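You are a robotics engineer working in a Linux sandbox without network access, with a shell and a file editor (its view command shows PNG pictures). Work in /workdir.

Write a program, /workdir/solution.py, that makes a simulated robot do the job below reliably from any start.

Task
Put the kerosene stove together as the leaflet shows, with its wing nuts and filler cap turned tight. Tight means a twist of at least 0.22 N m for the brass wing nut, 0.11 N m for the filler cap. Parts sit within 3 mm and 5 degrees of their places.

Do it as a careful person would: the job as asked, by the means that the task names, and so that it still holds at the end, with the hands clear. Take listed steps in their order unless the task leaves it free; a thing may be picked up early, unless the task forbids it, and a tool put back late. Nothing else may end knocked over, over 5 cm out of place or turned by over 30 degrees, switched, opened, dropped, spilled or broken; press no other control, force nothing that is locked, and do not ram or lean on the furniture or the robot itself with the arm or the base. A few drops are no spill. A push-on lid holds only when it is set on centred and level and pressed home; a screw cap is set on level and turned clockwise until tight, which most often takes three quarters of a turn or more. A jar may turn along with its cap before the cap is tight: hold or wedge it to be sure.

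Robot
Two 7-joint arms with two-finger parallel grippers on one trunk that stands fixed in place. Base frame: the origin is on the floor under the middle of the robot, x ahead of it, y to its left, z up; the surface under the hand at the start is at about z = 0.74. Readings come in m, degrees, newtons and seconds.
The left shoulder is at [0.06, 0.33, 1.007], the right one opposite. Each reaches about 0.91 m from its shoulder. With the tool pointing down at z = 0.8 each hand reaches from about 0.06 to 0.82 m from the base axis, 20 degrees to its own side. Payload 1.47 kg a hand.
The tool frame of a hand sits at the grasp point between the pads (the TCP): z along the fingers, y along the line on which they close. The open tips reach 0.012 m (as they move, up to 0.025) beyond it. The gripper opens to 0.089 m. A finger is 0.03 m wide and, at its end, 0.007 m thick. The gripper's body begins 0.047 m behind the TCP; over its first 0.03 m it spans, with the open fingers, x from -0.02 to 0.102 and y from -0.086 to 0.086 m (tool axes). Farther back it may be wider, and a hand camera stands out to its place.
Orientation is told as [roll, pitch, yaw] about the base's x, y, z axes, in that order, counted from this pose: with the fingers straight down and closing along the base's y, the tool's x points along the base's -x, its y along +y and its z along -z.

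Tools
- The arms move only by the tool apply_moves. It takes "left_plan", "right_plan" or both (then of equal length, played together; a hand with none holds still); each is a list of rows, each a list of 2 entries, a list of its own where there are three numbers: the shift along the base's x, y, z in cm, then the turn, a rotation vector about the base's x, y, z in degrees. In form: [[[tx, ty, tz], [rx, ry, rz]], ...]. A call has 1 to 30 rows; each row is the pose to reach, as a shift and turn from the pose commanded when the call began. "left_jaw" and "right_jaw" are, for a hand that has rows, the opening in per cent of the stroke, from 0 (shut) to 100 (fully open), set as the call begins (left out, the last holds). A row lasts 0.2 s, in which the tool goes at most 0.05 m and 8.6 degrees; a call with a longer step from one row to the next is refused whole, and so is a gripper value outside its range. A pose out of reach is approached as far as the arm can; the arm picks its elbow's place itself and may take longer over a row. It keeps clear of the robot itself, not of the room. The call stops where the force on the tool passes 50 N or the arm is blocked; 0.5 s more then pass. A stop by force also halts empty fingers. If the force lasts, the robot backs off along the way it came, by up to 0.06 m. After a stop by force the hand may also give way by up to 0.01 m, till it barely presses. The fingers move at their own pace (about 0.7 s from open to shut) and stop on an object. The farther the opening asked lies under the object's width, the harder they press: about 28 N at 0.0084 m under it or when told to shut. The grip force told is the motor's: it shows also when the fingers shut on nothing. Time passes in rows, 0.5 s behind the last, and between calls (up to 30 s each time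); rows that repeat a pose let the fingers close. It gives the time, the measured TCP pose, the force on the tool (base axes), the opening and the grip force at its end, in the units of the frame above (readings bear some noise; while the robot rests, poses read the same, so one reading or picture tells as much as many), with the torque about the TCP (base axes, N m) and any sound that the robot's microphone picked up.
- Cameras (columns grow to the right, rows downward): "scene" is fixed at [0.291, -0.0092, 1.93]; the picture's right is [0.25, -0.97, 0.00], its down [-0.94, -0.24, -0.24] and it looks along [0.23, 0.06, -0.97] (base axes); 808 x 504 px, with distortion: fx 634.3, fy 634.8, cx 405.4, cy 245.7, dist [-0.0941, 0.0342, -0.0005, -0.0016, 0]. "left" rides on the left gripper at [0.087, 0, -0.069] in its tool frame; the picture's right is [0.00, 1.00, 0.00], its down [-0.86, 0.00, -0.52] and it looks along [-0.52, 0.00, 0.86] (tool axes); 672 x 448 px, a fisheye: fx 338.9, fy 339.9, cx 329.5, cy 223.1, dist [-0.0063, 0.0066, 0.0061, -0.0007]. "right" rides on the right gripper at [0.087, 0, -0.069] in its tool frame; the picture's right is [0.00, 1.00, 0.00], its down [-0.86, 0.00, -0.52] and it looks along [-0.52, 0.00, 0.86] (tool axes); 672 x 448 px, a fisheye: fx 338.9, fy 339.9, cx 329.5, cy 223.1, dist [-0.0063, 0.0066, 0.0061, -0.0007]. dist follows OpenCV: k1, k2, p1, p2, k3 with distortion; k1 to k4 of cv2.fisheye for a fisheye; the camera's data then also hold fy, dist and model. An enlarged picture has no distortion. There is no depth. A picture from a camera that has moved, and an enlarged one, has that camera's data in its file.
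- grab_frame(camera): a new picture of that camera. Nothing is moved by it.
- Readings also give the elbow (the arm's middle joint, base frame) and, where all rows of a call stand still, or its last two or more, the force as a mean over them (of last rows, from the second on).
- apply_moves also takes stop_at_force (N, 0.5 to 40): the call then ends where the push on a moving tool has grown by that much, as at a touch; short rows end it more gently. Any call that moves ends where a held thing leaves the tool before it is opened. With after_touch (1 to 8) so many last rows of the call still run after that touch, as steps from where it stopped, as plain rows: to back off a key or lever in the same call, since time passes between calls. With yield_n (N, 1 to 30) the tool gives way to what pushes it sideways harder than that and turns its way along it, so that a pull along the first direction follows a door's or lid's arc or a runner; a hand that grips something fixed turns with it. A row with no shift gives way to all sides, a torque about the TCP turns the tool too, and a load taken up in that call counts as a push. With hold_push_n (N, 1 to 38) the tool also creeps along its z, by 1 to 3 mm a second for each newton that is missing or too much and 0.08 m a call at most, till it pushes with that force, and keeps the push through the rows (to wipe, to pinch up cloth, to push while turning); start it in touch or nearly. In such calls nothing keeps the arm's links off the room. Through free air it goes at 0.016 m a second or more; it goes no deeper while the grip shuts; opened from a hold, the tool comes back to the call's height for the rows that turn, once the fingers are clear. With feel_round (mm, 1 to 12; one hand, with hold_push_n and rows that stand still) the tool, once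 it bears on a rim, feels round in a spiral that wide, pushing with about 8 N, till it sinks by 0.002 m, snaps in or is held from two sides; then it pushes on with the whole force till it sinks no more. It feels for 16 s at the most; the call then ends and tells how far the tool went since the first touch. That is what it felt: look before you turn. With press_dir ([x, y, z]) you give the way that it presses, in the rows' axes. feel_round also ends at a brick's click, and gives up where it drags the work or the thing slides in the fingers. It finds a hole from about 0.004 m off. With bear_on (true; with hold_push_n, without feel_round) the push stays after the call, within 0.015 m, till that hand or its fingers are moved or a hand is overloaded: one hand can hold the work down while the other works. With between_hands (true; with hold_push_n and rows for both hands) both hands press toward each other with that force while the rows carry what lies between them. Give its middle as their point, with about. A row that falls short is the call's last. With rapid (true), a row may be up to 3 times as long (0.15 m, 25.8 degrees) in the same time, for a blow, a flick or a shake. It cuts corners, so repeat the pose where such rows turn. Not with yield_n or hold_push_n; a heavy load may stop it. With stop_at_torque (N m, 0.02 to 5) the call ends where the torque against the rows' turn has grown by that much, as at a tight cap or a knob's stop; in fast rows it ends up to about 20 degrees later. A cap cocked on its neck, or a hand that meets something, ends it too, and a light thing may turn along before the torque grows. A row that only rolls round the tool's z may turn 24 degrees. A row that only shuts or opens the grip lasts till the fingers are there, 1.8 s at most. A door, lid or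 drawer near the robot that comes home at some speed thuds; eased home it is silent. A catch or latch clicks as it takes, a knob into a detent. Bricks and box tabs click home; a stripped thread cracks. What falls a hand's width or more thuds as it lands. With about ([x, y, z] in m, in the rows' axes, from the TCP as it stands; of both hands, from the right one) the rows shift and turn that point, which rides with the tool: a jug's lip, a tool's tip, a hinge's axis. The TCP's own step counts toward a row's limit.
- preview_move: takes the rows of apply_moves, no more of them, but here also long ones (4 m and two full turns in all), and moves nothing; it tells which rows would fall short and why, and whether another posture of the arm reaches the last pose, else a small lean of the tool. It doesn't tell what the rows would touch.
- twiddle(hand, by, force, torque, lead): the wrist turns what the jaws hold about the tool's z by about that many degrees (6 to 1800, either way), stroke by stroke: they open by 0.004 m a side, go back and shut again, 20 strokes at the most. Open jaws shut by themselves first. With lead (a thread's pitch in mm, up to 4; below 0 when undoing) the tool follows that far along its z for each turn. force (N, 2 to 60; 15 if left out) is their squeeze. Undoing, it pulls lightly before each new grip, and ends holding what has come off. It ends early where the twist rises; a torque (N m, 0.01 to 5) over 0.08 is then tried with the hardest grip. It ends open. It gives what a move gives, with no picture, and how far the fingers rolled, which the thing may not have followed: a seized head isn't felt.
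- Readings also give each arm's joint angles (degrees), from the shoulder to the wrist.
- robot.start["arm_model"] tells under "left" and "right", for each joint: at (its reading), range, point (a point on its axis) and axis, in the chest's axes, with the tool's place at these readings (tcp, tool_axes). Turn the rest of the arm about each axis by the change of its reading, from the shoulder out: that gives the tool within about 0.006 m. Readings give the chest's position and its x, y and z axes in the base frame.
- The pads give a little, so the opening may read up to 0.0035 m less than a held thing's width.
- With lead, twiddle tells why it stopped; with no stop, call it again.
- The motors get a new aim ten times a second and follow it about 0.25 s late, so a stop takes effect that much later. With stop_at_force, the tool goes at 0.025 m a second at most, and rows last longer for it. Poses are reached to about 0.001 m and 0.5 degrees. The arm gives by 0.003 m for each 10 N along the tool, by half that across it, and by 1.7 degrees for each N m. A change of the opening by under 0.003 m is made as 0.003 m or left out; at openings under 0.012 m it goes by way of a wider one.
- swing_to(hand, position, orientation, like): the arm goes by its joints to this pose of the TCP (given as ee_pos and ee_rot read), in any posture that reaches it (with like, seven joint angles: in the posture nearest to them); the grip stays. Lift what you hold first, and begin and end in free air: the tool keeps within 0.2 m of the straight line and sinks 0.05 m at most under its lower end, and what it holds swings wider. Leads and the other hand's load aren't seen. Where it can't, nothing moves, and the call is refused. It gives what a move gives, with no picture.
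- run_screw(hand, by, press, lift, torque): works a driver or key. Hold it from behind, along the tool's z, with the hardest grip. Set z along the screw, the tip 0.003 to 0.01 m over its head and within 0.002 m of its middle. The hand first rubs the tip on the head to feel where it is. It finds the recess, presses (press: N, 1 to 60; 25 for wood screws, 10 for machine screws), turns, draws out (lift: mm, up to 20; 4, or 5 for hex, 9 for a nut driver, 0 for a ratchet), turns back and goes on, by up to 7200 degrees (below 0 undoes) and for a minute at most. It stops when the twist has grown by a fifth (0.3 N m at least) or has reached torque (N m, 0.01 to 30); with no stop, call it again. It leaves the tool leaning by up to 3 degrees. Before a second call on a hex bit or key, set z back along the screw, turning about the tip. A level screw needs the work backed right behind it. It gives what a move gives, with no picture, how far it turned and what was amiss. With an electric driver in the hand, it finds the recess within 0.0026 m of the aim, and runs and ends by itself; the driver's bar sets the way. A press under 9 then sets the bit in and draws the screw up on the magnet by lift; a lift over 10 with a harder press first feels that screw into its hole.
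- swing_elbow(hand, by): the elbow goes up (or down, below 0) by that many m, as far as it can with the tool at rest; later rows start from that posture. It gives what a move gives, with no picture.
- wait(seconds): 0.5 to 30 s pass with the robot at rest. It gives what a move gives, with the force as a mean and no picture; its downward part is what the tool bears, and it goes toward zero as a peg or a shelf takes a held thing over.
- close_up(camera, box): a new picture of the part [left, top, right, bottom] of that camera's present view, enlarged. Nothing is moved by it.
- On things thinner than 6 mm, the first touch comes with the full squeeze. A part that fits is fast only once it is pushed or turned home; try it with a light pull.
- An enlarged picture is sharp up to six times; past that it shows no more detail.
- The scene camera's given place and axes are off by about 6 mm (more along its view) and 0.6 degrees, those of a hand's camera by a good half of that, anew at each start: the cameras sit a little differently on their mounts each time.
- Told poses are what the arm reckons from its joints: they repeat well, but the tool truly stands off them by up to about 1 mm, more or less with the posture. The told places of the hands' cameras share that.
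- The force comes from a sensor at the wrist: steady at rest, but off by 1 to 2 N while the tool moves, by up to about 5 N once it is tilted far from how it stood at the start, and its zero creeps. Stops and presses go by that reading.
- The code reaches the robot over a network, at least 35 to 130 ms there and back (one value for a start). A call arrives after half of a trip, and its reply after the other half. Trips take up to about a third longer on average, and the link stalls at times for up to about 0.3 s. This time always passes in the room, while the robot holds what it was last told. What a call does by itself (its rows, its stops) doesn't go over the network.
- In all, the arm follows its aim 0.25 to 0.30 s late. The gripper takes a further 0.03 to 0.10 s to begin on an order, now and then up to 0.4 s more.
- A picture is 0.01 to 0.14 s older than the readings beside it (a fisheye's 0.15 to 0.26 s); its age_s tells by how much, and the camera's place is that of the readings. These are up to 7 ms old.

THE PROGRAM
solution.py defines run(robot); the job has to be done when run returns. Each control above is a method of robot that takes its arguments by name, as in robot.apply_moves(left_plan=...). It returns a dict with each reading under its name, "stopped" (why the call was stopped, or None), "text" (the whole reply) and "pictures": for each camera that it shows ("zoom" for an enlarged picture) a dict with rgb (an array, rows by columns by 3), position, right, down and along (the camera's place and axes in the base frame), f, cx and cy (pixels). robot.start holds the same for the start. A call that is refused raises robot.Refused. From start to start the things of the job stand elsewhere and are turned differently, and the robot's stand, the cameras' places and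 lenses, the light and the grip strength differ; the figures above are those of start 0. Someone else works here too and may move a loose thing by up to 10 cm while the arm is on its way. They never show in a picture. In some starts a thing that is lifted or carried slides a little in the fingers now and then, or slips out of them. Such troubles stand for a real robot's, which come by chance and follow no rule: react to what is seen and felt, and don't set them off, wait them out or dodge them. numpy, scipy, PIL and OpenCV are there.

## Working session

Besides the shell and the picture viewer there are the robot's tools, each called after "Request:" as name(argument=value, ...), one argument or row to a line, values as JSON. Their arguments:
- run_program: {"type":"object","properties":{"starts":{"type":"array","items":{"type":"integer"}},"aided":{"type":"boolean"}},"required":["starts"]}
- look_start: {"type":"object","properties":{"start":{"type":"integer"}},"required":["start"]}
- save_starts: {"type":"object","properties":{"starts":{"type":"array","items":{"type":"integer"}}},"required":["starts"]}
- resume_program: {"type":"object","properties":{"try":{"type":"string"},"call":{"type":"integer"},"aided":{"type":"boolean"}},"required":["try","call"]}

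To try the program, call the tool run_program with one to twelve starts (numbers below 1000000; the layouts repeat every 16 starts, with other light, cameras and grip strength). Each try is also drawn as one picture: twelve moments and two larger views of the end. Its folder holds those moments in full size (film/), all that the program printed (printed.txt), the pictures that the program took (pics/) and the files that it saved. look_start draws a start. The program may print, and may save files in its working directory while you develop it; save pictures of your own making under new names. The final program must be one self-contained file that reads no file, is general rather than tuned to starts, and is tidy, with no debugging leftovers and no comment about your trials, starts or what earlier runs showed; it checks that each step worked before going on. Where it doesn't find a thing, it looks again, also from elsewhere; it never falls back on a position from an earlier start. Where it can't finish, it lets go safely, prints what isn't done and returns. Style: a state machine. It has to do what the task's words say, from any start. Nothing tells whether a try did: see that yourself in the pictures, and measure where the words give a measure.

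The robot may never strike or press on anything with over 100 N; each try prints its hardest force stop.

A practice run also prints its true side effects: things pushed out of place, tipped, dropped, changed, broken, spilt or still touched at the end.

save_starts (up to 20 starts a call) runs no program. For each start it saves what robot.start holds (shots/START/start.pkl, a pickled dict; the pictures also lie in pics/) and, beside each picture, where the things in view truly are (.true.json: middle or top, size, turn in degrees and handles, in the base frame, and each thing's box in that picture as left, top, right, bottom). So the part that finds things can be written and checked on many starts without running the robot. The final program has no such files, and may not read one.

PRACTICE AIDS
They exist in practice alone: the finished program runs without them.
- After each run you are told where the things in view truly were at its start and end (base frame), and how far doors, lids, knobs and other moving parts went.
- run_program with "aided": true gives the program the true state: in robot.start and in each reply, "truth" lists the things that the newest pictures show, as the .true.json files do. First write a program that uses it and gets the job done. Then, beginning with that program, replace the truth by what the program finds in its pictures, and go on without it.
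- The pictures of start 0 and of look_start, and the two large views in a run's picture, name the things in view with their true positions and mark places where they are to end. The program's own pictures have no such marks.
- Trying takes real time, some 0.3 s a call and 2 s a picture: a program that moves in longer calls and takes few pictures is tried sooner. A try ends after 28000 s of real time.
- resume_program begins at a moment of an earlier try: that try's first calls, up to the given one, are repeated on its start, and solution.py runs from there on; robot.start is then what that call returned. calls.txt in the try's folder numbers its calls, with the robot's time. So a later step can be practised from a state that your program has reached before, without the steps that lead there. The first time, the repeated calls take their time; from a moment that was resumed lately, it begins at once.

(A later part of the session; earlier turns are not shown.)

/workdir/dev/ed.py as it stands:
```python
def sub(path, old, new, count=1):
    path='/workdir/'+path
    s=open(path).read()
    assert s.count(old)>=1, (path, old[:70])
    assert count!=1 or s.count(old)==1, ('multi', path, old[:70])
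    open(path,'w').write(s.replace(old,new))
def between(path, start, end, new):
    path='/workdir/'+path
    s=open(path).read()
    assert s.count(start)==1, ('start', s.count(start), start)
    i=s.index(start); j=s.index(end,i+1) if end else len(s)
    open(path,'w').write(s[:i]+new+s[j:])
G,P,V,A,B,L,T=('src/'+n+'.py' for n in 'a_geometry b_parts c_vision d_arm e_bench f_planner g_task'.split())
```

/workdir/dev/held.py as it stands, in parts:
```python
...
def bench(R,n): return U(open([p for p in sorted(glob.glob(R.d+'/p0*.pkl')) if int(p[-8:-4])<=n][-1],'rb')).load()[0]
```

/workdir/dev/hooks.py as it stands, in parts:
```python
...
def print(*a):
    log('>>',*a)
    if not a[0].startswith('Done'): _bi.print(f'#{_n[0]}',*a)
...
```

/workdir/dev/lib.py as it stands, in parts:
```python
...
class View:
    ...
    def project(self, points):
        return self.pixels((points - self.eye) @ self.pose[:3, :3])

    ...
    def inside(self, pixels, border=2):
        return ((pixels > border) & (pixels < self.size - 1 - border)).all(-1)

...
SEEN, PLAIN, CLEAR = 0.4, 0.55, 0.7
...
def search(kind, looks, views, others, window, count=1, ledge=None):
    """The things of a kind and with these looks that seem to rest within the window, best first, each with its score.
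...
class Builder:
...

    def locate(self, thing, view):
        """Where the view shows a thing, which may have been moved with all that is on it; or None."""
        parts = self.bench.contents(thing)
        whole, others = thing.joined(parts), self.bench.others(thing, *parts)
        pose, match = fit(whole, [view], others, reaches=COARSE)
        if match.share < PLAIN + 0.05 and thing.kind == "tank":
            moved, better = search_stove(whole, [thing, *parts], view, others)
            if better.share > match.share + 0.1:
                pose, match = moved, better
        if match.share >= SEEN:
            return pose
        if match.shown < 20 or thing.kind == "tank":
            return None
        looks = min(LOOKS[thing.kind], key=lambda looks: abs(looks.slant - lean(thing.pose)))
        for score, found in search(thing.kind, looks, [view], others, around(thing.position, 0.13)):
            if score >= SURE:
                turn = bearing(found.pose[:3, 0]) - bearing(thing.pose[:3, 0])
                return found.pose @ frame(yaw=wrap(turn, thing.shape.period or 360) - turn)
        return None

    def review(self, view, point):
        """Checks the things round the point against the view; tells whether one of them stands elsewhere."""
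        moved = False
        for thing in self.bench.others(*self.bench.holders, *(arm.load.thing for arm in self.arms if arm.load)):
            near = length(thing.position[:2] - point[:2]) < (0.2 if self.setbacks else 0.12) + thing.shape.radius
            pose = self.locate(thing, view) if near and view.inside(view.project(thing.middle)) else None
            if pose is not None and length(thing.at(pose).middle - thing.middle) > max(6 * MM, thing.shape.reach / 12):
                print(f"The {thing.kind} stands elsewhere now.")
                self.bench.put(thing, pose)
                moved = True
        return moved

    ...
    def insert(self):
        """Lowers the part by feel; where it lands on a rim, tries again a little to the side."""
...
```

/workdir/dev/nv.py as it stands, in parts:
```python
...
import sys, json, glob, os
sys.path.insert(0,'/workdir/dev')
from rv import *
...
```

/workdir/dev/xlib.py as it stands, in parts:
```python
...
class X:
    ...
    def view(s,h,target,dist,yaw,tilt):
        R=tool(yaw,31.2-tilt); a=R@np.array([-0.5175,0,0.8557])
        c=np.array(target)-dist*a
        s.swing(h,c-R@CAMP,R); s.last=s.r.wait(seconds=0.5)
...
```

```bash
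cd /workdir; cat src/d_arm.py; cat dev/hooks.py
```

```text
# -------------------------------------------------------------------------------------------------- arms

STROKE = 0.089
REST_HEIGHT = 1.16
ARM_RADIUS = 0.045
CAMERA = frame((0.087, 0, -0.069), pitch=-31.17) @ frame(yaw=90)


def straight(start, end, step=0.04, turn=8.0):
    """Poses along the straight way from one pose to another."""
    shift, rotation = step_between(start, end)
    count = max(1, math.ceil(length(shift) / step), math.ceil(length(rotation) / turn))
    poses = np.array([twist(np.r_[0, 0, 0, rotation * (index + 1) / count]) @ start for index in range(count)])
    poses[:, :3, 3] = start[:3, 3] + shift * np.arange(1, count + 1)[:, None] / count
    return poses


class Link:
    """The robot and its newest readings."""

    def __init__(self, robot):
        self.robot, self.readings = robot, dict(robot.start)

    def call(self, control, **arguments):
        try:
            reply = getattr(self.robot, control)(**arguments)
        except self.robot.Refused as refusal:
            raise Trouble(f"{control} was refused: {refusal}") from None
        self.readings.update(reply)
        return reply


@dataclass
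class Load:
    """What a hand holds, with its pose in the tool frame: now, and as it was taken."""
    thing: Thing
    pose: np.ndarray
    grip: Grip
    taken: np.ndarray = None


class Arm:
    """One arm with its gripper and camera."""

    UPPER, FOREARM, HAND = (0.293, 0.0525), (0.3425, 0.0775), (0.247, 0.076)

    def __init__(self, link, side):
        self.link, self.side = link, side
        self.outward = 1 if side == "left" else -1
        self.shoulder = np.array([0.06, 0.33 * self.outward, 1.007])
        self.aim = self.pose
        self.mount = np.eye(4)
        self.white = None
        self.lens = View(link.readings["pictures"][side], None, self.mount, None)
        self.load = None

    def reading(self, name):
        return np.array(self.link.readings[f"{self.side}_{name}"], float)

    @property
    def pose(self):
        return tool_pose(self.reading("ee_pos"), *self.reading("ee_rot"))

    @property
    def opening(self):
        return float(self.reading("width"))

    @property
    def yaw(self):
        return tool_angles(self.aim)[2]

    @property
    def holding(self):
        """Whether the load is still between the fingers, as it was taken or by another of its grips."""
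        if not self.load or self.opening < 1.5 * MM:
            return False
        return (abs(self.opening - self.load.grip.width) < LOOSE
                or any(abs(self.opening - grip.width) < MM for grip in LIES[self.load.thing.kind][0].grips))

    def posture(self, poses):
        """With the elbow up: the wrist's place from the shoulder, the forearm's direction, and the arm's angles."""
        along = poses[..., :3, 2]
        hub = poses[..., :3, 3] - self.HAND[0] * along - self.shoulder
        upper, lower = math.hypot(*self.UPPER), math.hypot(*self.FOREARM)
        kinks = math.atan2(*self.UPPER[::-1]), math.atan2(*self.FOREARM[::-1])
        forearm = unit(hub * (1, 1, 0))
        for _ in range(10):
            wrist = hub - self.HAND[1] * unit(forearm - dot(forearm, along)[..., None] * along)
            reach, heading = length(wrist), np.arctan2(wrist[..., 1], wrist[..., 0])
            elbow = np.arccos(np.clip((upper ** 2 + lower ** 2 - reach ** 2) / (2 * upper * lower), -1, 1)) - sum(kinks)
            lift = (np.arctan2(length(wrist[..., :2]), wrist[..., 2]) - kinks[0]
                    - np.arccos(np.clip((upper ** 2 + reach ** 2 - lower ** 2) / (2 * upper * reach), -1, 1)))
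            slope = lift + np.pi - elbow
            forearm = np.stack([np.sin(slope) * np.cos(heading), np.sin(slope) * np.sin(heading), np.cos(slope)], -1)
        return wrist, forearm, (heading, lift, elbow)

    def forearm(self, poses):
        """For each pose, the middles of balls that cover the wrist and the near half of the forearm."""
        wrist, forearm, _ = self.posture(poses[:, None])
        hinge = unit(np.cross(forearm, poses[:, None, :3, 2]))
        back, aside = np.array(list(itertools.product(span(0, 0.18, 0.03), span(-0.05, 0.05, 0.025)))).T[..., None]
        return self.shoulder + wrist - back * forearm + aside * hinge

    def joints(self, poses):
        """The joint angles that give the poses with the elbow straight up, and the room that joints and body leave."""
        across, along = poses[..., :3, 0], poses[..., :3, 2]
        hub = poses[..., :3, 3] - self.HAND[0] * along - self.shoulder
        wrist, forearm, (heading, lift, elbow) = self.posture(poses)
        offset, longest = unit(hub - wrist), math.hypot(*self.UPPER) + math.hypot(*self.FOREARM)
        normal = np.stack([-np.sin(heading), np.cos(heading), 0 * heading], -1)
        hinge = unit(np.cross(forearm, along))
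        roll = np.arctan2(dot(np.cross(normal, hinge), forearm), dot(normal, hinge))
        bend = np.arccos(np.clip(dot(forearm, along), -1, 1))
        spin = np.arctan2(dot(np.cross(offset, across), along), dot(offset, across))
        angles = np.degrees(np.stack([heading, lift, 0 * lift, np.pi - elbow, roll, bend, spin], -1))
        room = np.min([(longest - 0.006 - length(wrist)) * 400, (length(wrist[..., :2]) - 0.12) * 400,
                       174 - angles[..., 3], angles[..., 5] - 12, 110 - np.abs(angles[..., 4]),
                       152 - np.abs(angles[..., 6]), 110 - np.abs(angles[..., 0]),
                       (length((hub + self.shoulder) * (1, 0.4, 0)) - 0.1) * 400,
                       (length(hub[..., :2] + (0, 2 * self.shoulder[1])) - 0.25) * 250], 0)
        return angles * np.where(np.arange(7) % 2, 1, -self.outward), room

    def room(self, poses):
        """Roughly how many degrees the tightest joint has to spare at each pose; below zero it is out of reach."""
        return self.joints(poses)[1]

    def within_reach(self, pose, room):
        """The pose, drawn in toward the shoulder or pushed out from it until the joints have that much room."""
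        outward = unit((pose[:3, 3] - self.shoulder) * (1, 1, 0))
        poses = frame(np.array(sorted(span(-0.2, 0.12, 0.005), key=abs))[:, None] * outward) @ pose
        return poses[np.argmax((self.room(poses) >= room) & self.reaches_as_it_is(poses))]

    def swept(self, waypoints, step, turn):
        """Poses along the way through the waypoints, going round the shoulder and never past the wrist's stop."""
        offset, angles = waypoints[:, :3, 3] - self.shoulder, tool_angles(waypoints)
        spin = wrap(angles[:, 2] - bearing(offset) - 180)
        knots = np.column_stack([bearing(offset), length(offset[:, :2]), offset[:, 2], angles[:, :2], spin])
        shares = np.linspace(0, len(knots) - 1, 60 * len(knots) - 59)
        for _ in range(2):
            heading, radius, height, roll, pitch, spin = (np.interp(shares, range(len(knots)), k) for k in knots.T)
            offset = np.c_[radius * np.cos(np.radians(heading)), radius * np.sin(np.radians(heading)), height]
            poses = tool_pose(self.shoulder + offset, roll, pitch, spin + heading + 180)
            shifts, turns = step_between(poses[:-1], poses[1:])
            rows = np.r_[0, np.cumsum(np.maximum(length(shifts) / step, length(turns) / turn) + 1e-9)]
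            shares = np.interp(np.linspace(0, rows[-1], math.ceil(rows[-1]) + 1), rows, shares)
        return poses[1:]

    def follow(self, poses, opening=None, **options):
        """Goes through the poses, one a row; tells why the robot stopped on the way, if it did."""
        poses = np.reshape(poses, (-1, 4, 4))
        if opening is not None:
            options[f"{self.side}_jaw"] = float(np.clip(100 * opening / STROKE, 0, 100))
        while len(poses):
            shifts, turns = step_between(self.aim, poses[:30])
            for index in range(1, len(turns)):
                if length(turns[index] - turns[index - 1]) > 180:
                    turns[index] *= 1 - 360 / length(turns[index])
            count = max(1, int(np.argmax(np.r_[length(turns), 360] > 200)))
            rows = [[(100 * shift).tolist(), turn.tolist()] for shift, turn in zip(shifts[:count], turns[:count])]
            stopped = self.link.call("apply_moves", **{f"{self.side}_plan": rows}, **options)["stopped"]
            self.aim, poses = poses[count - 1], poses[count:]
            if stopped or not self.is_at(self.aim):
                self.aim = self.pose
                return stopped or "it fell short"
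        return None

    def is_at(self, pose):
        shift, turn = step_between(self.pose, pose)
        return length(shift) < 8 * MM and length(turn) < 5

    @property
    def twisted(self):
        """Whether the shoulder has wound itself up, so that its first joint may soon reach a stop."""
        return abs(self.reading("joint angles")[0] - self.joints(self.pose)[0][0]) > 70

    def reaches_as_it_is(self, poses):
        """Whether the poses need no other posture: on a twisted shoulder the elbow can't go to the side."""
        hub = poses[..., :3, 3] - self.HAND[0] * poses[..., :3, 2] - self.shoulder
        return self.twisted * np.hypot(hub[..., 1], length(hub[..., ::2]) - self.UPPER[0]) < 0.425

    def go(self, pose):
        return self.follow(straight(self.aim, pose, 0.015))

    def touch(self, *poses, step=5 * MM):
        """Goes slowly from pose to pose; tells whether it met something on the way."""
        legs = [straight(*ends, step) for ends in itertools.pairwise([self.aim, *poses])]
        return bool(self.follow(np.vstack(legs), stop_at_force=4.0))

    def set_jaws(self, opening):
        self.follow(self.aim, opening)

    def line_up(self, pose):
        if self.touch(pose):
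            raise Trouble(f"the {self.side} hand was stopped while lining up")

    def roll(self, pose, angle, pace, **options):
        """Takes up the pose, then turns the wrist clockwise by the angle, at most by pace in a row."""
        poses = pose @ frame(yaw=span(0, angle, pace))
        return self.follow([*straight(self.aim, pose), *poses[1:], poses[-1]], **options)

    def rise(self, height):
        """Goes straight up, by as much of the height as is within reach."""
        poses = straight(self.aim, shifted(self.aim, z=height), 0.02)
        poses = poses[:max(1, int(np.argmin(np.r_[self.room(poses), -np.inf] > min(0, self.room(self.aim) - 1))))]
        return self.follow([*poses, poses[-1]])

    def swing(self, pose):
        """Goes by the joints to a pose in free air, into the posture with the elbow up."""
        reply = self.link.call("swing_to", hand=self.side, position=pose[:3, 3].tolist(),
                               orientation=tool_angles(pose).tolist(), like=self.joints(pose)[0].tolist())
        self.aim = self.pose if reply["stopped"] else pose
        if reply["stopped"]:
            raise Trouble(f"the {self.side} arm was stopped in a swing ({reply['stopped']})")

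    @property
    def rest_pose(self):
        return self.round_shoulder(22, 0.31, REST_HEIGHT)

    def round_shoulder(self, heading, radius, height, pitch=0.0):
        """A pose with the camera on the far side; the heading counts toward the arm's own side."""
        heading *= self.outward
        return tool_pose((*(self.shoulder[:2] + polar(radius, heading)), height), 0, pitch, heading + 180)

    def hand(self, pose=None, opening=None):
        shape = hand_shape(self.opening if opening is None else opening)
        return Thing("hand", shape, self.pose if pose is None else pose)

    def look(self, points=None, margin=0.0):
        """A picture from the hand's camera: the whole view, or an enlarged one of the points with a margin."""
        if points is None:
            picture = self.link.call("grab_frame", camera=self.side)["pictures"][self.side]
            return View(picture, self.hand(), self.mount, self.white)
        seen = carry(inverse(self.pose @ CAMERA @ self.mount), points)
        pixels, size, border = self.lens.pixels(seen), self.lens.size, 8 + margin * self.lens.focal / length(seen).min()
        low, high = np.clip(pixels.min(0) - border, 0, size), np.clip(pixels.max(0) + border, 0, size)
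        half = np.clip((high - low).max() / 2, 45, size.min() / 2)
        middle = np.clip((low + high) / 2, half, size - half)
        box = [int(value) for value in (*(middle - half), *(middle + half))]
        picture = self.link.call("close_up", camera=self.side, box=box)["pictures"]["zoom"]
        return View(picture, self.hand(), self.mount, self.white)


# ---- development hooks
import pickle as _pk, time as _time, sys as _sys, os as _os, builtins as _bi, traceback as _tb
import warnings as _w; _w.filterwarnings('ignore',message='Gimbal')
np.set_printoptions(precision=4,suppress=True,linewidth=170)
_log=open('log.txt','w',buffering=1); _n=[0]; _t0=_time.time(); _B=[None]
def log(*a): _bi.print(*a,file=_log)
def print(*a):
    log('>>',*a)
    if not a[0].startswith('Done'): _bi.print(f'#{_n[0]}',*a)
def mm(p): return (np.asarray(p)*1000).round(1)
_call=Link.call
def _f(v,d=1,k=1): return ','.join(f'{x*k:.{d}f}' for x in v)
def _logged(self,control,**k):
    r=_call(self,control,**k); _n[0]+=1
    if control in('grab_frame','close_up'): return r
    side='left' if 'left_plan' in k or k.get('hand')=='left' else 'right' if 'right_plan' in k or k.get('hand')=='right' else getattr(self,'side','left'); self.side=side
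    g=lambda n:r.get(f'{side}_{n}')
    opts=' '.join(f"{a.split('_')[-1]}={b:.3g}" if isinstance(b,float) else f"{a.split('_')[-1]}={b}" for a,b in k.items() if 'plan' not in a and a not in('like','position','orientation','hand'))
    st=(r['stopped'] or ''); st=st.split('): ')[-1][:26] if st else ''
    log(f"#{_n[0]} t{r['time']:.0f} {side[0]}{len(k.get(side+'_plan',[])) or control} {opts} P{_f(g('ee_pos'),1,1000)} R{_f(g('ee_rot'))} F{_f(g('ft_force'))} T{_f(g('wrist_torque'),2)} w{g('width')*1000:.1f}/{g('grip_force'):.0f} {st}",*['SOUND '+l[:90] for l in r['text'].splitlines() if any(w in l.lower() for w in ('sound','heard','thud','crack','click','microph'))],'| q',_f(g('joint angles'),0))
    return r
Link.call=_logged
def overlay(name,v,things,others=(),scale=1):
    im=cv2.resize(v.rgb,None,fx=scale,fy=scale,interpolation=cv2.INTER_CUBIC)
    for t in things:
        e=v.visible_edges(t,[o for o in others if o is not t])
        for u in v.project(carry(t.pose,e[:,:3])): cv2.circle(im,tuple((((u+0.5)*scale-0.5)*16).round().astype(int).tolist()),12,(0,255,255),-1,cv2.LINE_AA,4)
    cv2.imwrite(f'o{_n[0]:04d}_{name.replace(" ","_")}.jpg',im[...,::-1])
class _P(_pk.Pickler):
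    def persistent_id(s,o):
        if isinstance(o,type) and globals().get(o.__name__) is o and o.__module__==Link.__module__: return ('c',o.__name__)
        if isinstance(o,Shape):
            for k,v in SHAPES.items():
                if v is o: return ('s',k)
        if isinstance(o,Seat) and o in LEAFLET+[ON_THE_TABLE]: return ('l',(LEAFLET+[ON_THE_TABLE]).index(o))
        if o is s.robot: return ('r',0)
        if isinstance(o,np.ndarray) and o.size>50000: return ('n',0)
class _U(_pk.Unpickler):
    def persistent_load(s,p): return globals()[p[1]] if p[0]=='c' else SHAPES[p[1]] if p[0]=='s' else (LEAFLET+[ON_THE_TABLE])[p[1]] if p[0]=='l' else None if p[0]=='n' else s.robot
def save(b,name):
    with open(f'{name}.pkl','wb') as f:
        p=_P(f); p.robot=b.link.robot; p.dump((b,_n[0]))
def restore(path,robot):
    u=_U(open('/workdir/runs/'+path+'.pkl','rb')); u.robot=robot
    b,_n[0]=u.load(); b.link.readings.update(robot.start); _B[0]=b
    for a in b.arms:
        if length(a.aim[:3,3]-a.pose[:3,3])>0.003: log('REPLAY DIVERGED',desc(a.aim),desc(a.pose)); a.aim=a.pose
    return b
def desc(p): return f"[{_f(p[:3,3],1,1000)} | {_f(Rotation.from_matrix(p[:3,:3]).as_euler('xyz',degrees=True))}]"
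Match.__repr__=lambda m:f'M({m.share:.2f},{m.count})'
def shot(a,name,half=0.045,z=0.02):
    v=a.look(carry(a.pose,np.array([[0,-half,z],[0,half,z]]))); cv2.imwrite(f's{_n[0]:04d}_{name}.jpg',v.rgb[...,::-1]); return v
def _state(name):
    f=getattr(Builder,name)
    def g(self):
        _B[0]=self; c=_time.process_time()
        if name=='plan': save(self,f'p{_n[0]:04d}')
        log('==',name,self.seats[0].kind if self.seats else '',f'real {_time.time()-_t0:.0f}')
        r=f(self); e=self.errand
        if name=='plan' and r is State.FETCH: log('  errand',e.thing.kind,e.arm.side,'seat' if e.seat is not ON_THE_TABLE else 'RELAY '+desc(e.goal),f'{e.effort:.1f}',_f(tool_angles(e.thing.pose@e.grip.pose),0),'->',_f(tool_angles(self.target@e.grip.pose),0),f'cpu {_time.process_time()-c:.0f}')
        return r
    setattr(Builder,name,g)
for _s in State:
    if _s is not State.END: _state(_s.value)
_depth=[0]; _solve=solve; _x=[None]
def solve(*a):
    r=_solve(*a); _x[0]=r[0]; return r
def _traced(name):
    f=globals()[name]
    def g(thing,*a,**k):
        _depth[0]+=1
        try: r=f(thing,*a,**k)
        finally: _depth[0]-=1
        if _depth[0]: return r
        try:
            who=_sys._getframe(1).f_code.co_name
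            if who=='locate': who=_sys._getframe(2).f_code.co_name
            if name=='search': log('  search',who,thing,a[0].slant,[(round(s,2),desc(t.pose)) for s,t in r])
            elif name=='fit_mount': log('  mount',desc(r[0]),desc(r[1]),r[2])
            elif name=='wicks_in': log('  wicks',[_f(w.position[:2],0,1000) for w in r])
            else:
                views=a[1] if name=='best_fit' else [a[1]] if name=='search_stove' else [a[0]] if name in('find_held','find_exactly') else a[0]; d=step_between(thing.pose,r[0]); R=np.eye(3)
                if who=='look_at_load': R=views[0].hand.pose[:3,:3]
                log(f'  {name} {who} {thing.kind} {r[1]} d{_f(d[0]@R,1,1000)} r{_f(d[1]@R)} s{_x[0][6]*100:.1f}')
                if views and (who!='review' or r[1].share<SEEN): overlay(f'{who}_{thing.kind}',views[0],[thing.at(r[0])],[o for o in _B[0].bench.things if o is not thing and not(thing.kind==o.kind and thing.kind in('tank','rack','plate')) and not(thing.shape is not SHAPES[thing.kind] and o in _B[0].bench.holders)])
        except Exception as x: log('HOOK ERROR',name,repr(x))
        return r
    globals()[name]=g
for _s in ('fit','best_fit','fit_at_rest','find_exactly','find_askew','find_near','find_lie','find_held','search_stove','search','fit_mount','wicks_in'): _traced(_s)
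```

```bash
cd /workdir; ls -d runs/054*; grep -h "review tank" runs/054*/log.txt runs/050*/log.txt | awk '{print}' | sed 's/ \+/ /g' | python3 -c "
import sys,re
import numpy as np
rows=[]
for l in sys.stdin:
    m=re.search(r'(\w+) review tank M\(([\d.]+),(\d+)\) d([-\d.]+),([-\d.]+),[-\d.]+ r[-\d.]+,[-\d.]+,([-\d.]+)',l)
    if m: rows.append((m[1],float(m[2]),int(m[3]),np.hypot(float(m[4]),float(m[5])),float(m[6])))
print(len(rows))
for r in rows:
    if r[3]>3 or r[1]<0.62: print(r[0],r[1],r[2],round(r[3],1),r[4])
print(np.percentile([r[2] for r in rows],[5,25,50,75]))
"
```

```text
runs/054_start137
runs/054_start138
runs/054_start139
runs/054_start140
runs/054_start141
runs/054_start142
runs/054_start143
runs/054_start144
runs/054_start145
runs/054_start146
runs/054_start147
runs/054_start148
84
fit 0.74 63 4.2 0.1
fit 0.69 179 3.7 0.1
fit 0.6 60 0.3 -0.3
fit 0.66 81 4.3 0.5
fit 0.31 309 0.8 0.6
search_stove 0.86 762 11.0 6.9
fit 0.36 340 1.2 0.1
search_stove 0.87 787 7.7 5.6
fit 0.27 253 0.8 -0.4
search_stove 0.88 738 12.4 6.5
fit 0.34 295 2.2 -0.7
search_stove 0.84 744 10.4 -4.2
fit 0.57 195 16.7 -2.1
fit 0.48 164 8.8 0.1
fit 0.6 331 1.3 0.4
fit 0.59 64 0.4 0.1
fit 0.7 218 9.6 0.8
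fit 0.73 251 4.1 -0.4
fit 0.33 2 0.2 0.0
search_stove 0.13 115 246.0 -21.6
fit 0.5 16 0.8 -0.0
[ 35.5  103.25 274.   768.25]
```

```bash
cd /workdir; python3 - <<'E'
import sys; sys.path.insert(0,'/workdir/dev')
from ed import *
sub(T,'''    def locate(self, thing, view):
''','''    def locate(self, thing, view, enough=SEEN):
''')
sub(T,'''        if match.share >= SEEN:
            return pose
        if match.shown < 20''','''        if match.share >= enough:
            return pose
        if match.shown < 20''')
sub(T,'''            pose = self.locate(thing, view) if near and view.inside(view.project(thing.middle)) else None
''','''            enough = CLEAR if thing is self.bench.tank else SEEN
            pose = self.locate(thing, view, enough) if near and view.inside(view.project(thing.middle)) else None
''')
E
dev/build.sh dev/hooks.py; cat dev/build.sh; cat src/f_planner.py
```

```text
#!/bin/bash
# build.sh extra.py : library + experiment
cd /workdir
cat src/[a-y]_*.py > dev/lib.py
cat dev/lib.py "$@" > solution.py


# ---------------------------------------------------------------------------------------------- planning

POST_REACH = 0.66
LONGEST_DRAW = 0.06
STEEPEST = 62


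def drawn(start, goal):
    """The poses of a thing that is drawn along the table.

    A plate that is to be propped goes with its edge raised, and ends just over its prop.
    """
    knots = [goal] if lean(goal) < 4 else [propped(pose, bearing(goal[2]), slant - lean(pose))
                                           for pose, slant in ((start, 11), (goal, 11), (goal, lean(goal) + 0.6))]
    return np.vstack([straight(*leg, 5 * MM, 1.5) for leg in itertools.pairwise([start, *knots])])


def movable(things):
    return all(lie_of(thing).grips for thing in things)


@dataclass
class Errand:
    """A part's way to its seat or to another place on the table."""
    thing: Thing
    arm: Arm
    grip: Grip
    goal: np.ndarray
    seat: Seat
    effort: float


class Planner:
    """Chooses what to move next, with which hand and by which grip."""

    def __init__(self, bench):
        self.bench, self.arms = bench, bench.arms
        self.failures = []
        self.blocked = {arm: [] for arm in self.arms}
        self.rack_home = None

    def effort(self, arm, poses, opening, lift, obstacles, steepest=STEEPEST):
        """What speaks against each pose of the hand and the way straight up from it: infinite where it can't be."""
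        leans = tilt(poses)
        room = np.minimum(arm.room(poses), arm.room(shifted(poses, z=lift))) * (leans < steepest)
        efforts = np.where(room > 0, np.maximum(0, 25 - room) / 10 + np.maximum(0, leans - 35) / 4, np.inf)
        gaps = np.where(room > 0, ROOMY, 0)
        for height in (0, 0.025, 0.05, 0.08, 0.11, 0.14, 0.17, 0.2):
            free = gaps > MM
            if free.any():
                raised = shifted(poses[free], z=height)
                gaps[free] = np.minimum(gaps[free], self.bench.clearance(arm, raised, opening, obstacles))
        return efforts + np.where(gaps > MM, np.maximum(0, 8 * MM - gaps) / (4 * MM), np.inf)

    def effort_in_sight(self, arm, poses, opening, lift, obstacles):
        """The effort, and more where the camera of the lifted hand can't see its fingertips or their place below."""
        lifted = shifted(poses, z=lift)
        tips = carry(np.array([poses, lifted]), np.array([(0, -6, 15), (0, 6, 15)]) * MM)
        eyes = np.broadcast_to((lifted @ CAMERA)[:, None, :3, 3], tips.shape)
        blind = hidden(tips.reshape(-1, 3), eyes.reshape(-1, 3), obstacles).reshape(tips.shape[:3]).mean((0, 2))
        return self.effort(arm, poses, opening, lift, obstacles) + 2.5 * blind

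    def doubt(self, thing, arm, holds):
        """What speaks against each hold because the hand has failed on the thing, the more so with a like hold.

        A pose that the hand has twice been kept from isn't tried again.
        """
        steps = [step_between(pose, thing.pose @ holds) for pose in self.blocked[arm]]
        barred = sum((length(shifts) < 0.02) & (length(turns) < 25) for shifts, turns in steps) >= 2
        return np.where(barred, np.inf, sum(0.3 + 1.5 * (length(step_between(failed.grip.pose, holds)[1]) < 25)
                                            for failed in self.failures if failed.thing is thing and failed.arm is arm))

    def errand(self, thing, goals=(), seat=ON_THE_TABLE, obstacles=None, grips=None):
        """The easiest way to pick a thing up and to put it at one of the goals, if there are any; or None."""
        grips, turns = (grips, [0]) if grips else (lie_of(thing).grips, lie_of(thing).turns)
        if obstacles is None:
            obstacles = self.bench.others(thing, *self.bench.contents(thing))
        best = Errand(thing, None, None, None, seat, np.inf)
        for grip, arm in itertools.product(grips, self.arms):
            holds = frame(yaw=np.array(turns)) @ grip.pose
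            if best.effort <= grip.cost or (len(goals) and tilt(goals[0] @ holds).min() > STEEPEST):
                continue
            efforts = (grip.cost + self.doubt(thing, arm, holds)
                       + self.effort_in_sight(arm, thing.pose @ holds, grip.opening, grip.lift, obstacles))
            known, options = {}, []
            for index in np.argsort(efforts):
                if efforts[index] >= min([best.effort] + [option.effort + 0.5 for option in options]):
                    break
                there = [0.0]
                if len(goals):
                    poses = shifted(goals @ holds[index], z=seat.rest)
                    keys = [tuple(np.round(pose, 4).flat) for pose in poses]
                    if any(key not in known for key in keys):
                        lift = seat.hover * MM - seat.rest
                        known.update(zip(keys, self.effort_in_sight(arm, poses, grip.release, lift, obstacles)))
                    there = [known[key] for key in keys]
                goal = goals[np.argmin(there)] if len(goals) else None
                options.append(Errand(thing, arm, grip.turned(turns[index]), goal, seat, efforts[index] + min(there)))
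            options.sort(key=lambda option: option.effort)
            better = [option for option in options[:2] if option.effort < best.effort]
            best = next((option for option in better if not len(goals) or self.has_paths(option, obstacles)), best)
        return best if best.arm else None

    def has_paths(self, errand, obstacles):
        arm, grip = errand.arm, errand.grip
        load = Load(errand.thing, inverse(grip.pose), grip)
        obstacles = obstacles + [other.hand(other.rest_pose, STROKE) for other in self.arms if other is not arm]
        above = shifted(errand.thing.pose @ grip.pose, z=grip.lift)
        there = shifted(errand.goal @ grip.pose, z=errand.seat.hover * MM)
        legs = [(arm.rest_pose, above, grip.opening, None)]
        if not grip.draws:
            legs.append((above, there, grip.width, load))
        return all(self.bench.route(arm, np.array(ends), opening, obstacles, held) is not None
                   for *ends, opening, held in legs)

    def onward(self, thing, seat, obstacles=None):
        """The errand that takes a thing to the seat or, if it has fallen over, sets it on its foot; or None."""
        lie = lie_of(thing)
        obstacles = self.bench.others(thing) if obstacles is None else obstacles
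        if lie.righted:
            goals = thing.spot @ frame((0, 0, 2 * MM), yaw=np.arange(0, 360, 30)) @ resting(thing.kind, lie.righted)
            roomy = all(other.distance(carry(goals[::3], thing.shape.skin)).min() > 4 * MM for other in obstacles)
            return self.errand(thing, goals, obstacles=obstacles) if roomy else None
        if lie.drop:
            seat = replace(seat, drop=lie.drop, inside=lie.drop + 3.5)
        return self.errand(thing, self.bench.tank.pose @ seat.pose(np.array(seat.yaws)), seat, obstacles)

    def next_errand(self, seat):
        """The errand that fills the seat, or one that has to come before it."""
        parts = sorted(self.bench.loose(seat.kind), key=lambda part: part.standing)
        first = seat.kind == "plate" and (self.clear_under_plate(seat) or self.prop(parts[0], seat))
        if first:
            return first
        errands = filter(None, (self.onward(part, seat) for part in parts))
        errand = next(errands, None) if seat.kind == "wick" else min(errands, key=lambda e: e.effort, default=None)
        for part in parts:
            errand = errand or (self.errand(part) and self.relay(part, seat)) or self.uncover(part)
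        if not errand:
            raise Trouble(f"no hand can bring the {seat.kind} to its place")
        return errand

    def spots(self, thing, kept_free=()):
        """Free places for the thing on the table, the best first: with room round them, and off the tank."""
        outlines = [footprint(other) for other in self.bench.others(thing, *self.bench.holders)]
        radius, here, rated = length(thing.at(laid_down(thing)).skin[:, :2]).max(), thing.spot[:3, 3], []
        for spot in itertools.product(span(0.2, 0.8, 0.0125), span(-0.55, 0.65, 0.0125), [TABLE]):
            overhang = radius + outside(self.bench.outline, spot)
            if overhang < 0.4 * radius and length(spot - here) > 0.015:
                room = min([outside(outline, spot) for outline in outlines]
                           + [outside(outline, spot) - 0.025 for outline in kept_free]) - radius
                farthest = max(length(arm.shoulder[:2] - spot[:2]) for arm in self.arms)
                if room > 8 * MM:
                    room = min(room, length(spot - self.bench.tank.position) - 0.17 - radius, 0.06)
                    rated.append((0.15 * farthest + 2 * max(0, overhang) - room, spot))
        chosen = []
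        for _, spot in sorted(rated):
            if all(length(other - spot) > 0.045 for other in chosen):
                chosen.append(np.array(spot))
        return chosen[:24]

    def relay(self, thing, seat=None, kept_free=(), helps=bool):
        """An errand that puts the thing where it helps, and is easy to pick up and to take to the seat; or None."""
        obstacles = self.bench.others(thing)
        for spot in self.spots(thing, kept_free):
            goals = frame(spot, yaw=np.arange(0, 360, 30)) @ laid_down(thing)
            if not helps(thing.at(goals[0])) or not self.errand(thing, goals):
                continue
            moved = [thing.at(goal) for goal in (goals[:1] if thing.standing and not thing.shape.period else goals)]
            later = [self.onward(there, seat, obstacles) if seat else self.errand(there, obstacles=obstacles)
                     for there in moved]
            efforts = np.resize([errand.effort if errand else np.inf for errand in later], len(goals))
            for tolerance in (0.5, 2, 5):
                usable = goals[efforts < efforts.min() + tolerance]
                errand = len(usable) and self.errand(thing, usable)
                if errand:
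                    return errand
        return None

    def clear_away(self, blockers, outline):
        """An errand toward having the blockers out of the outline, or None."""
        if not movable(blockers):
            return None
        first = next(filter(self.errand, blockers), None)
        return self.relay(first, kept_free=[outline]) if first else self.uncover(blockers[0])

    def fetch_tank_near(self):
        """An errand toward having all three posts within reach of an upright hand, or None.

        The tank is drawn by its foremost stub, and may swing round behind it.
        """
        tank = self.bench.tank
        middle = tank.position[:2]
        posts, stubs = (np.array(list(spots)) @ tank.pose[:2, :2].T * MM for spots in (POSTS, HANDLES))

        def farthest(shift):
            return np.min([length(middle + posts + shift - arm.shoulder[:2]) for arm in self.arms], 0).max()

        if farthest(0) < POST_REACH + (12 if self.bench.contents(tank) else 4) * MM:
            return None
        outlines = {thing: footprint(thing) for thing in self.bench.others(tank, *self.bench.holders)}
        base, options = footprint(tank), []
        for shift in np.array(list(itertools.product(span(-0.2, 0.04, 0.01), span(-0.16, 0.16, 0.01)))):
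            if 0 < POST_REACH - farthest(shift) < 0.03 and outside(self.bench.outline, middle + shift) < -0.035:
                lead = int(np.argmax(stubs @ shift))
                swing = (unit(stubs[lead]) - unit(shift)) * min(0.4 * length(shift), 0.06)
                end = hull(np.vstack([base + shift, base + shift + swing]))
                swept = hull(np.vstack([base, end]))
                blockers = [thing for thing, outline in outlines.items()
                            if gap(swept, outline) < 6 * MM or gap(end, outline) < min(0.03, gap(base, outline))]
                cost = length(shift) + length(swing) + sum(0.02 + 3 * thing.shape.reach for thing in blockers)
                options.append((cost, shift, lead, swept, blockers))
        for _, shift, lead, swept, blockers in sorted(options, key=lambda option: option[0])[:12]:
            if not blockers:
                goal = shifted(tank.pose, *shift / math.ceil(length(shift) / LONGEST_DRAW))
                grips = [replace(grip, cost=grip.cost + 3 - 3 * abs(dot((tank.pose @ grip.pose)[:2, 1], unit(shift))))
                         for grip in handle_grips(list(HANDLES)[lead])]
                errand = self.errand(tank, goal[None], obstacles=self.bench.others(tank), grips=grips)
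            else:
                errand = self.clear_away(blockers, swept)
            if errand:
                return errand
        return None

    def clear_under_plate(self, seat):
        """An errand that moves a nut or the pan ring from where the seated plate would bar the way to it, or None."""
        plate = Thing("plate", SHAPES["plate"], self.bench.tank.pose @ seat.pose())
        for part in self.bench.loose("nut") + self.bench.loose("pan ring"):
            now = self.errand(part)
            then = self.errand(part, obstacles=[plate, *self.bench.others(part, *self.bench.all("plate"))])
            if now and (not then or then.effort > now.effort + 1):
                errand = self.relay(part)
                if errand:
                    return errand
        return None

    def in_the_way(self, thing, goal):
        """What the thing would meet when drawn to the goal; it may come to lie on the rack."""
        skins = carry(drawn(thing.pose, goal)[::-3], thing.shape.skin)
        margins = {other: -4 * MM if other.kind == "rack" else other.distance(thing.skin, 7 * MM).min() - MM
                   for other in self.bench.others(thing, *self.bench.holders)}
        return [other for other, margin in margins.items() if other.distance(skins, 0.01).min() < margin]

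    def prop(self, plate, seat):
        """An errand toward having the plate's edge up on the rack, so that a finger gets under it; or None.

        Lying flat, the plate is held by the very fingertips alone, which is only tried once this way has failed.
        """
        if not lie_of(plate).on_table or sum(errand.thing is plate for errand in self.failures) % 5 >= 3:
            return None
        options = []
        for rack, heading in itertools.product(self.bench.all("rack"), range(0, 360, 6)):
            beyond = np.r_[polar(0.22, heading), 0] * (1, 0.6, 0)
            rest = np.clip(beyond, *rack.shape.bounds)
            spot, far = carry(rack.pose, rest + np.outer((0.099, 0.19), unit(beyond - rest)))
            edge = bearing(spot - far) - bearing(plate.pose[:3, 0])
            goal = propped(shifted(plate.pose, *(spot - plate.position)[:2]), edge, 7.7)
            if outside(self.bench.outline, far) < 0:
                options.append((self.in_the_way(plate, goal), length(spot - plate.position), edge, goal))
        for blockers, _, edge, goal in sorted(options, key=lambda option: (len(option[0]), option[1])):
            if movable(blockers) and self.onward(plate.at(goal), seat, self.bench.others(plate, *blockers)):
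                errand = (self.clear_away(blockers, footprint(plate, plate.at(goal))) if blockers
                          else self.errand(plate, goal[None], grips=[grip.turned(edge) for grip in RIM_GRIPS]))
                if errand:
                    return errand
        return None

    def uncover(self, part):
        """An errand that moves one of the neighbours away which keep the hands from a part, or None."""
        outline, now = footprint(part), self.errand(part)
        neighbours = sorted(self.bench.others(part, self.bench.tank, *self.bench.holders),
                            key=lambda thing: gap(footprint(thing), outline))[:3]

        def easier(*obstacles):
            then = self.errand(part, obstacles=list(obstacles))
            return then and (not now or then.effort < now.effort - 1)

        for blockers in (*itertools.permutations(neighbours, 1), *itertools.permutations(neighbours, 2)):
            rest = self.bench.others(part, *blockers, *sum(map(self.bench.contents, blockers), []))
            first, helps = blockers[0], functools.partial(easier, *rest)
            if helps() and not helps(first):
                errand = self.nudge(first, part, helps) if first.kind == "rack" else self.relay(first, helps=helps)
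                if errand:
                    return errand
        return None

    def nudge(self, rack, part, helps):
        """An errand that slides the rack a little from its own place, so that the part beside it can be picked up."""
        if self.rack_home is None:
            self.rack_home = rack.pose
        options = []
        for x, y, yaw in itertools.product((0, -20, 20, -35, 35), (0, -12, 12, -24, 24, -36, 36), (0, -10, 10)):
            moved = rack.at(self.rack_home @ frame((x * MM, y * MM, 0), yaw=yaw))
            on_table = outside(self.bench.outline, moved.position) < -8 * MM
            room = min(gap(footprint(moved), footprint(part)), 0.04)
            if math.hypot(x, y) < 41 and on_table and room > gap(footprint(rack), footprint(part)) + 5 * MM:
                options.append((0.3 * MM * (math.hypot(x, y) + abs(yaw)) - room, moved))
        for _, moved in sorted(options, key=lambda option: option[0]):
            if not self.in_the_way(rack, moved.pose) and helps(moved):
                errand = self.errand(rack, moved.pose[None], grips=RACK_GRIPS)
                if errand:
                    return errand
        return None

    def set_down(self, arm):
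        """An errand that puts what the hand holds on a free place of the table, or None."""
        thing, grip, obstacles = arm.load.thing, arm.load.grip, self.bench.others(arm.load.thing)
        for spot in self.spots(thing):
            goals = frame(spot, yaw=np.array(ANY_TURN)) @ laid_down(thing)
            efforts = self.effort(arm, goals @ inverse(arm.load.pose), grip.release, grip.lift, obstacles)
            if efforts.min() < np.inf:
                return Errand(thing, arm, grip, goals[np.argmin(efforts)], ON_THE_TABLE, efforts.min())
        return None

    def turning_room(self, thing, point, thread):
        """The hand that can turn farthest with its TCP at the point, with the highest and the lowest free yaw."""
        arcs = []
        for arm in self.arms:
            yaws = bearing(point - arm.shoulder) + 180 + np.arange(-145, 146, 5)
            efforts = self.effort(arm, tool_pose(point, yaw=yaws), thread.wide * MM, 0.02, self.bench.others(thing))
            for free, run in itertools.groupby(zip(yaws, efforts), lambda entry: entry[1] < 4):
                run = np.array(list(run))
                if free:
                    arcs.append((min(np.ptp(run[:, 0]), 250) - 10 * run[:, 1].mean(), arm, run[-1, 0], run[0, 0]))
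        _, arm, high, low = max(arcs, key=lambda arc: arc[0], default=(0, None, 0, 0))
        if high - low < (195 if thread.winged else 30):
            raise Trouble(f"no hand has room to turn the {thing.kind}")
        excess = max(0, high - low - 220) / 2
        return arm, high - excess, low + excess
```

```bash
cd /workdir; cat src/b_parts.py | sed -n 130,330p
```

```text
        return max(self.width + self.play, 13 * MM)

    def turned(self, yaw):
        return replace(self, pose=frame(yaw=yaw) @ self.pose)


def pinches(point, depth, width, opening, pitches=(0, 10, -10, 20, -20, 30, -30), base=np.eye(4), cost=0.0, **manner):
    """Grips on a point, closing along y, with the lowest corner of the fingertips depth under it (all in mm)."""
    grips = []
    for pitch, yaw in itertools.product(pitches, (0, 180)):
        cos, sin = polar(1, abs(pitch))
        inward = min(15, depth / max(2 * sin, 1e-9))
        upward = (depth - inward * sin) / cos
        pad = np.array([np.sign(pitch) * (inward - 15), 0, fingertip(width * MM) / MM - upward])
        pose = base @ tool_pose(np.array(point) * MM, 0, pitch, yaw) @ frame(-pad * MM)
        grips.append(Grip(pose, width * MM, opening * MM, cost + abs(pitch) / 7, **manner))
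    return grips


def resting(kind, slant):
    """The pose of a part that touches the table, relative to its spot, when its top leans by slant toward x."""
    pose = frame(pitch=slant) @ frame(yaw=90 * (kind == "nut" and slant > 0)) @ frame(-SHAPES[kind].heart)
    return shifted(pose, z=-carry(pose, SHAPES[kind].skin)[:, 2].min())


ANY_TURN, HALF_TURN = range(0, 360, 15), range(0, 180, 15)


@dataclass
class Lie:
    """A way for a part to rest, and the grips for it, each also after the turns about the part's axis.

    A fallen part is righted: let go on the table at that slant, it tips on to its foot, or to its side first.
    Where the fingers reach under the part, they have to let go at drop (in mm) over its seat.
    """
    slant: float
    grips: list = ()
    turns: range = (0,)
    righted: float = None
    drop: float = None
    on_table: bool = True


def by_ends(kind, slant, level, depth, cost=0):
    """Grips on both ends of a lying part, at a level over the table; they serve to move it, not to right it."""
    pose = resting(kind, slant)
    xs = carry(pose, SHAPES[kind].skin)[:, 0]
    middle, width = frame(((xs.min() + xs.max()) / 2, 0, 0), yaw=90), np.ptp(xs) / MM
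    return pinches((0, 0, level), depth, width, min(width + 16, 89), base=inverse(pose) @ middle, cost=cost)


def lying(kind, slant, heights, depth, width, **manner):
    """The lie of a small part on its side, to be pinched at the first of the heights on its axis, or in need at any."""
    pose = resting(kind, slant)
    points = carry(pose, np.outer(heights, (0, 0, MM))) / MM
    level = points[0, 2]
    grips = pinches(points[0], depth, width, width + 13, (35, 45, 25, 55, 0, 15, -15, -30, -45), inverse(pose),
                    sink=2 * MM * (level - depth < 1))
    depth = min(depth, level - 1.5)
    for point in points:
        grips += pinches(point, depth, width, width + 8, (0, 15, -15, 30, -30), inverse(pose), cost=7)
    return Lie(slant, grips + by_ends(kind, slant, level, depth, cost=8), **manner)


def toppled(kind, grips):
    """The lie of a sleeve on its side, to be righted by the grips at its rim."""
    return Lie(90, grips + by_ends(kind, 90, 2 * SHAPES[kind].radius / MM - 6, 10), (0, 180), righted=10)


STEEP = (-40, -30, -50, 40, 30, 50)
LIES = {
    "tank": [Lie(0)],
    "rack": [Lie(0)],
    "wick": [Lie(0, pinches((0, 0, 56), 10, 8, 22, (0, 10, -10, 20, -20)), HALF_TURN),
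             lying("wick", 90, (52, 30, 4), 3.4, 8, drop=26)],
    "dipstick": [lying("dipstick", 83.5, 42.25, 6.7, 15)],
    "cap": [Lie(0, pinches((0, 0, 11), 7, 30.4, 44, (0,))
                + pinches((0, 0, 11), 9, 30.4, 44, (20, -20, 40, -40), cost=3), HALF_TURN),
            lying("cap", 90, 8.5, 9, 30.4, righted=20),
            lying("cap", 180, 8.5, 7, 30.4, righted=100, turns=ANY_TURN)],
    "narrow sleeve": [Lie(0, pinches((0, 0, 58), 12, 52, 70), HALF_TURN),
                      toppled("narrow sleeve", pinches((0, 0, 52), 18, 52, 70, STEEP))],
    "spreader": [Lie(0, pinches((0, 0, 22), 9, 15, 34), HALF_TURN),
                 lying("spreader", 137, 7.5, 10, 56, righted=50)],
    "wide sleeve": [Lie(0, pinches((0, 43.2, 73), 5, 5.7, 22), ANY_TURN),
                    toppled("wide sleeve", pinches((0, 43.8, 74), 7, 4.5, 20, STEEP, thrust=0.03))],
    "chimney": [Lie(0, pinches((0, 57.5, 79), 5, 5, 22), ANY_TURN),
                toppled("chimney", pinches((0, 58, 80), 8, 4.5, 20, STEEP, thrust=0.03))],
    "plate": [Lie(0, pinches((0, 0, 1), 1, 57.65, 65, (0,), frame((0, -90 * MM, 0.7 * MM), roll=-1.2), sink=5 * MM,
                             tolerance=0.25 * MM, pace=0.5), range(0, 360, 20)),
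              Lie(7.7, pinches((0, 0, 1), 1, 58.6, 80, (0,), frame((0, -93.5 * MM, -4.5 * MM), roll=-17), pace=0.7,
                               play=14 * MM), range(0, 360, 20), drop=9.5, on_table=False)],
    "nut": [Lie(0, pinches((0, 0, 5), 3, 14.5, 26) + pinches((0, 0, 13), 8, 34, 44, base=frame(yaw=90), cost=1.5)
                + pinches((0, 0, 14), 3, 3.8, 13, (0,), cost=6)),
            lying("nut", 94, 13, 5.8, 34, righted=20), lying("nut", 120, 13, 3.4, 34, righted=33)],
    "pan ring": [Lie(0, pinches((53, 0, 36), 9, 6, 22, (0,))
                     + pinches((53, 0, 36), 11, 6, 22, (10, -10, 20, -20), cost=3), BARS)],
}
LIES["dipstick"][0].grips += pinches((-11, 0, 7.5), 6.3, 15, 27, (0,), inverse(resting("dipstick", 83.5)), cost=2)
RACK_GRIPS = [grip for x in (0, -32, 32) for grip in pinches((x, 0, 24), 12, 50, 64, cost=abs(x) / 32, draws=True)]
RIM_GRIPS = [grip for aside in (0, 15, -15, 30, -30)
             for grip in pinches((0, 119, 8), 4, 5, 18, (0,), frame(yaw=aside - 90), abs(aside) / 8, draws=True)]
HANDLES = {NECK: (70, 6, 21, (0, 15, -15)), GAUGE_TUBE: (76, 10, 13, (0, 15, -15)),
           **{spot: (130, 20, 14, (50, -45)) for spot in POSTS}}


def lie_of(thing):
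    aloft = thing.position[2] > TABLE + 0.05
    return min(LIES[thing.kind], key=lambda lie: abs(lie.slant - lean(thing.pose)) + 10 * (aloft and lie.on_table))


def perched(thing):
    """Whether a thing rests on another or leans on one."""
    return thing.skin[:, 2].min() > TABLE + 1.5 * MM or abs(lie_of(thing).slant - lean(thing.pose)) > 3


def laid_down(thing):
    """The pose, relative to its spot, in which a thing comes to rest when it is let go on the table."""
    slants = [lie.slant for lie in LIES[thing.kind] if lie.on_table]
    return resting(thing.kind, min(slants, key=lambda slant: abs(slant - lean(thing.pose))))


def propped(pose, side, slope):
    """The plate's pose with its edge raised on one side, given as a bearing in its own frame."""
    pivot = frame(yaw=side) @ frame((-SHAPES["plate"].radius, 0, 0))
    return pose @ pivot @ frame(pitch=-slope) @ inverse(pivot)


@functools.cache
def handle_grips(spot):
    """The grips on one of the tank's upright stubs that the hand can come down to without meeting the tank."""
    height, depth, width, pitches = HANDLES[spot]
    tank, ways = Thing("tank", SHAPES["tank"], np.eye(4)), frame(np.outer(span(0, 0.13, 0.015), (0, 0, 1)))
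    return [grip for base in frame(np.r_[spot, 0] * MM, yaw=np.arange(0, 180, 20))
            for grip in pinches((0, 0, height), depth, width, width + 20, pitches, base, lift=0.13, draws=True)
            if tank.distance(carry(ways @ grip.pose, hand_shape(grip.opening).skin)).min() > MM]


@dataclass
class Thread:
    """How a part is screwed down, with lengths in mm.

    When set on, it stands slack above its home. The fingertips work at tips above its foot, and the jaws change
    between shut and wide. A winged part is driven by its wings, which lie loosely between the jaws.
    """
    pitch: float
    slack: float
    tips: float
    shut: float
    wide: float
    torque: float
    winged: bool


CAP_THREAD = Thread(2.0, 4.5, 4.0, 0, 42, 0.2, False)
NUT_THREAD = Thread(1.0, 6.5, 10.5, 8, 40, 0.34, True)


@dataclass(eq=False)
class Seat:
    """Where a part belongs on the tank, with heights in mm.

    Its foot is home at level. Counted from there, it is brought at hover, meets its guide at entry, is surely in
    the guide below inside, and is let go at drop or, without one, where it bears.
    """
    kind: str
    spot: tuple
    level: float
    hover: float
    entry: float
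    inside: float
    drop: float = None
    yaws: range = ANY_TURN
    thread: Thread = None
    guide: str = "tank"

    @property
    def rest(self):
        """How far over its home the part is when the hand lets go."""
        return (self.thread.slack if self.thread else self.drop or 0) * MM

    def pose(self, yaw=0):
        return frame(np.array([*self.spot, self.level]) * MM, yaw=yaw)


MIDDLE = (0, 0)
LEAFLET = [
    *(Seat("wick", spot, 60, 62, 41, 30, drop=9) for spot in WICK_TUBES),
    Seat("dipstick", GAUGE_TUBE, 60, 45, 24, 14, drop=3),
    Seat("cap", NECK, 62, 40, 14, 8, thread=CAP_THREAD),
    Seat("narrow sleeve", MIDDLE, 98.2, 40, 14, 3),
    Seat("spreader", MIDDLE, 160.2, 35, 6, 3),
    Seat("wide sleeve", MIDDLE, 98.2, 105, 71, 6.5, drop=5),
    Seat("chimney", MIDDLE, 98.2, 105, 78, 7, drop=6.5),
    Seat("plate", MIDDLE, 190, 42, 21, 3, yaws=range(0, 360, 120)),
    *(Seat("nut", spot, 192.5, 40, 18.5, 14, thread=NUT_THREAD) for spot in POSTS),
    Seat("pan ring", MIDDLE, 186.5, 50, 6, 3, yaws=range(-90, 270, 72), guide="plate"),
]
ON_THE_TABLE = Seat("any", MIDDLE, 0, 95, 8, 14)
```

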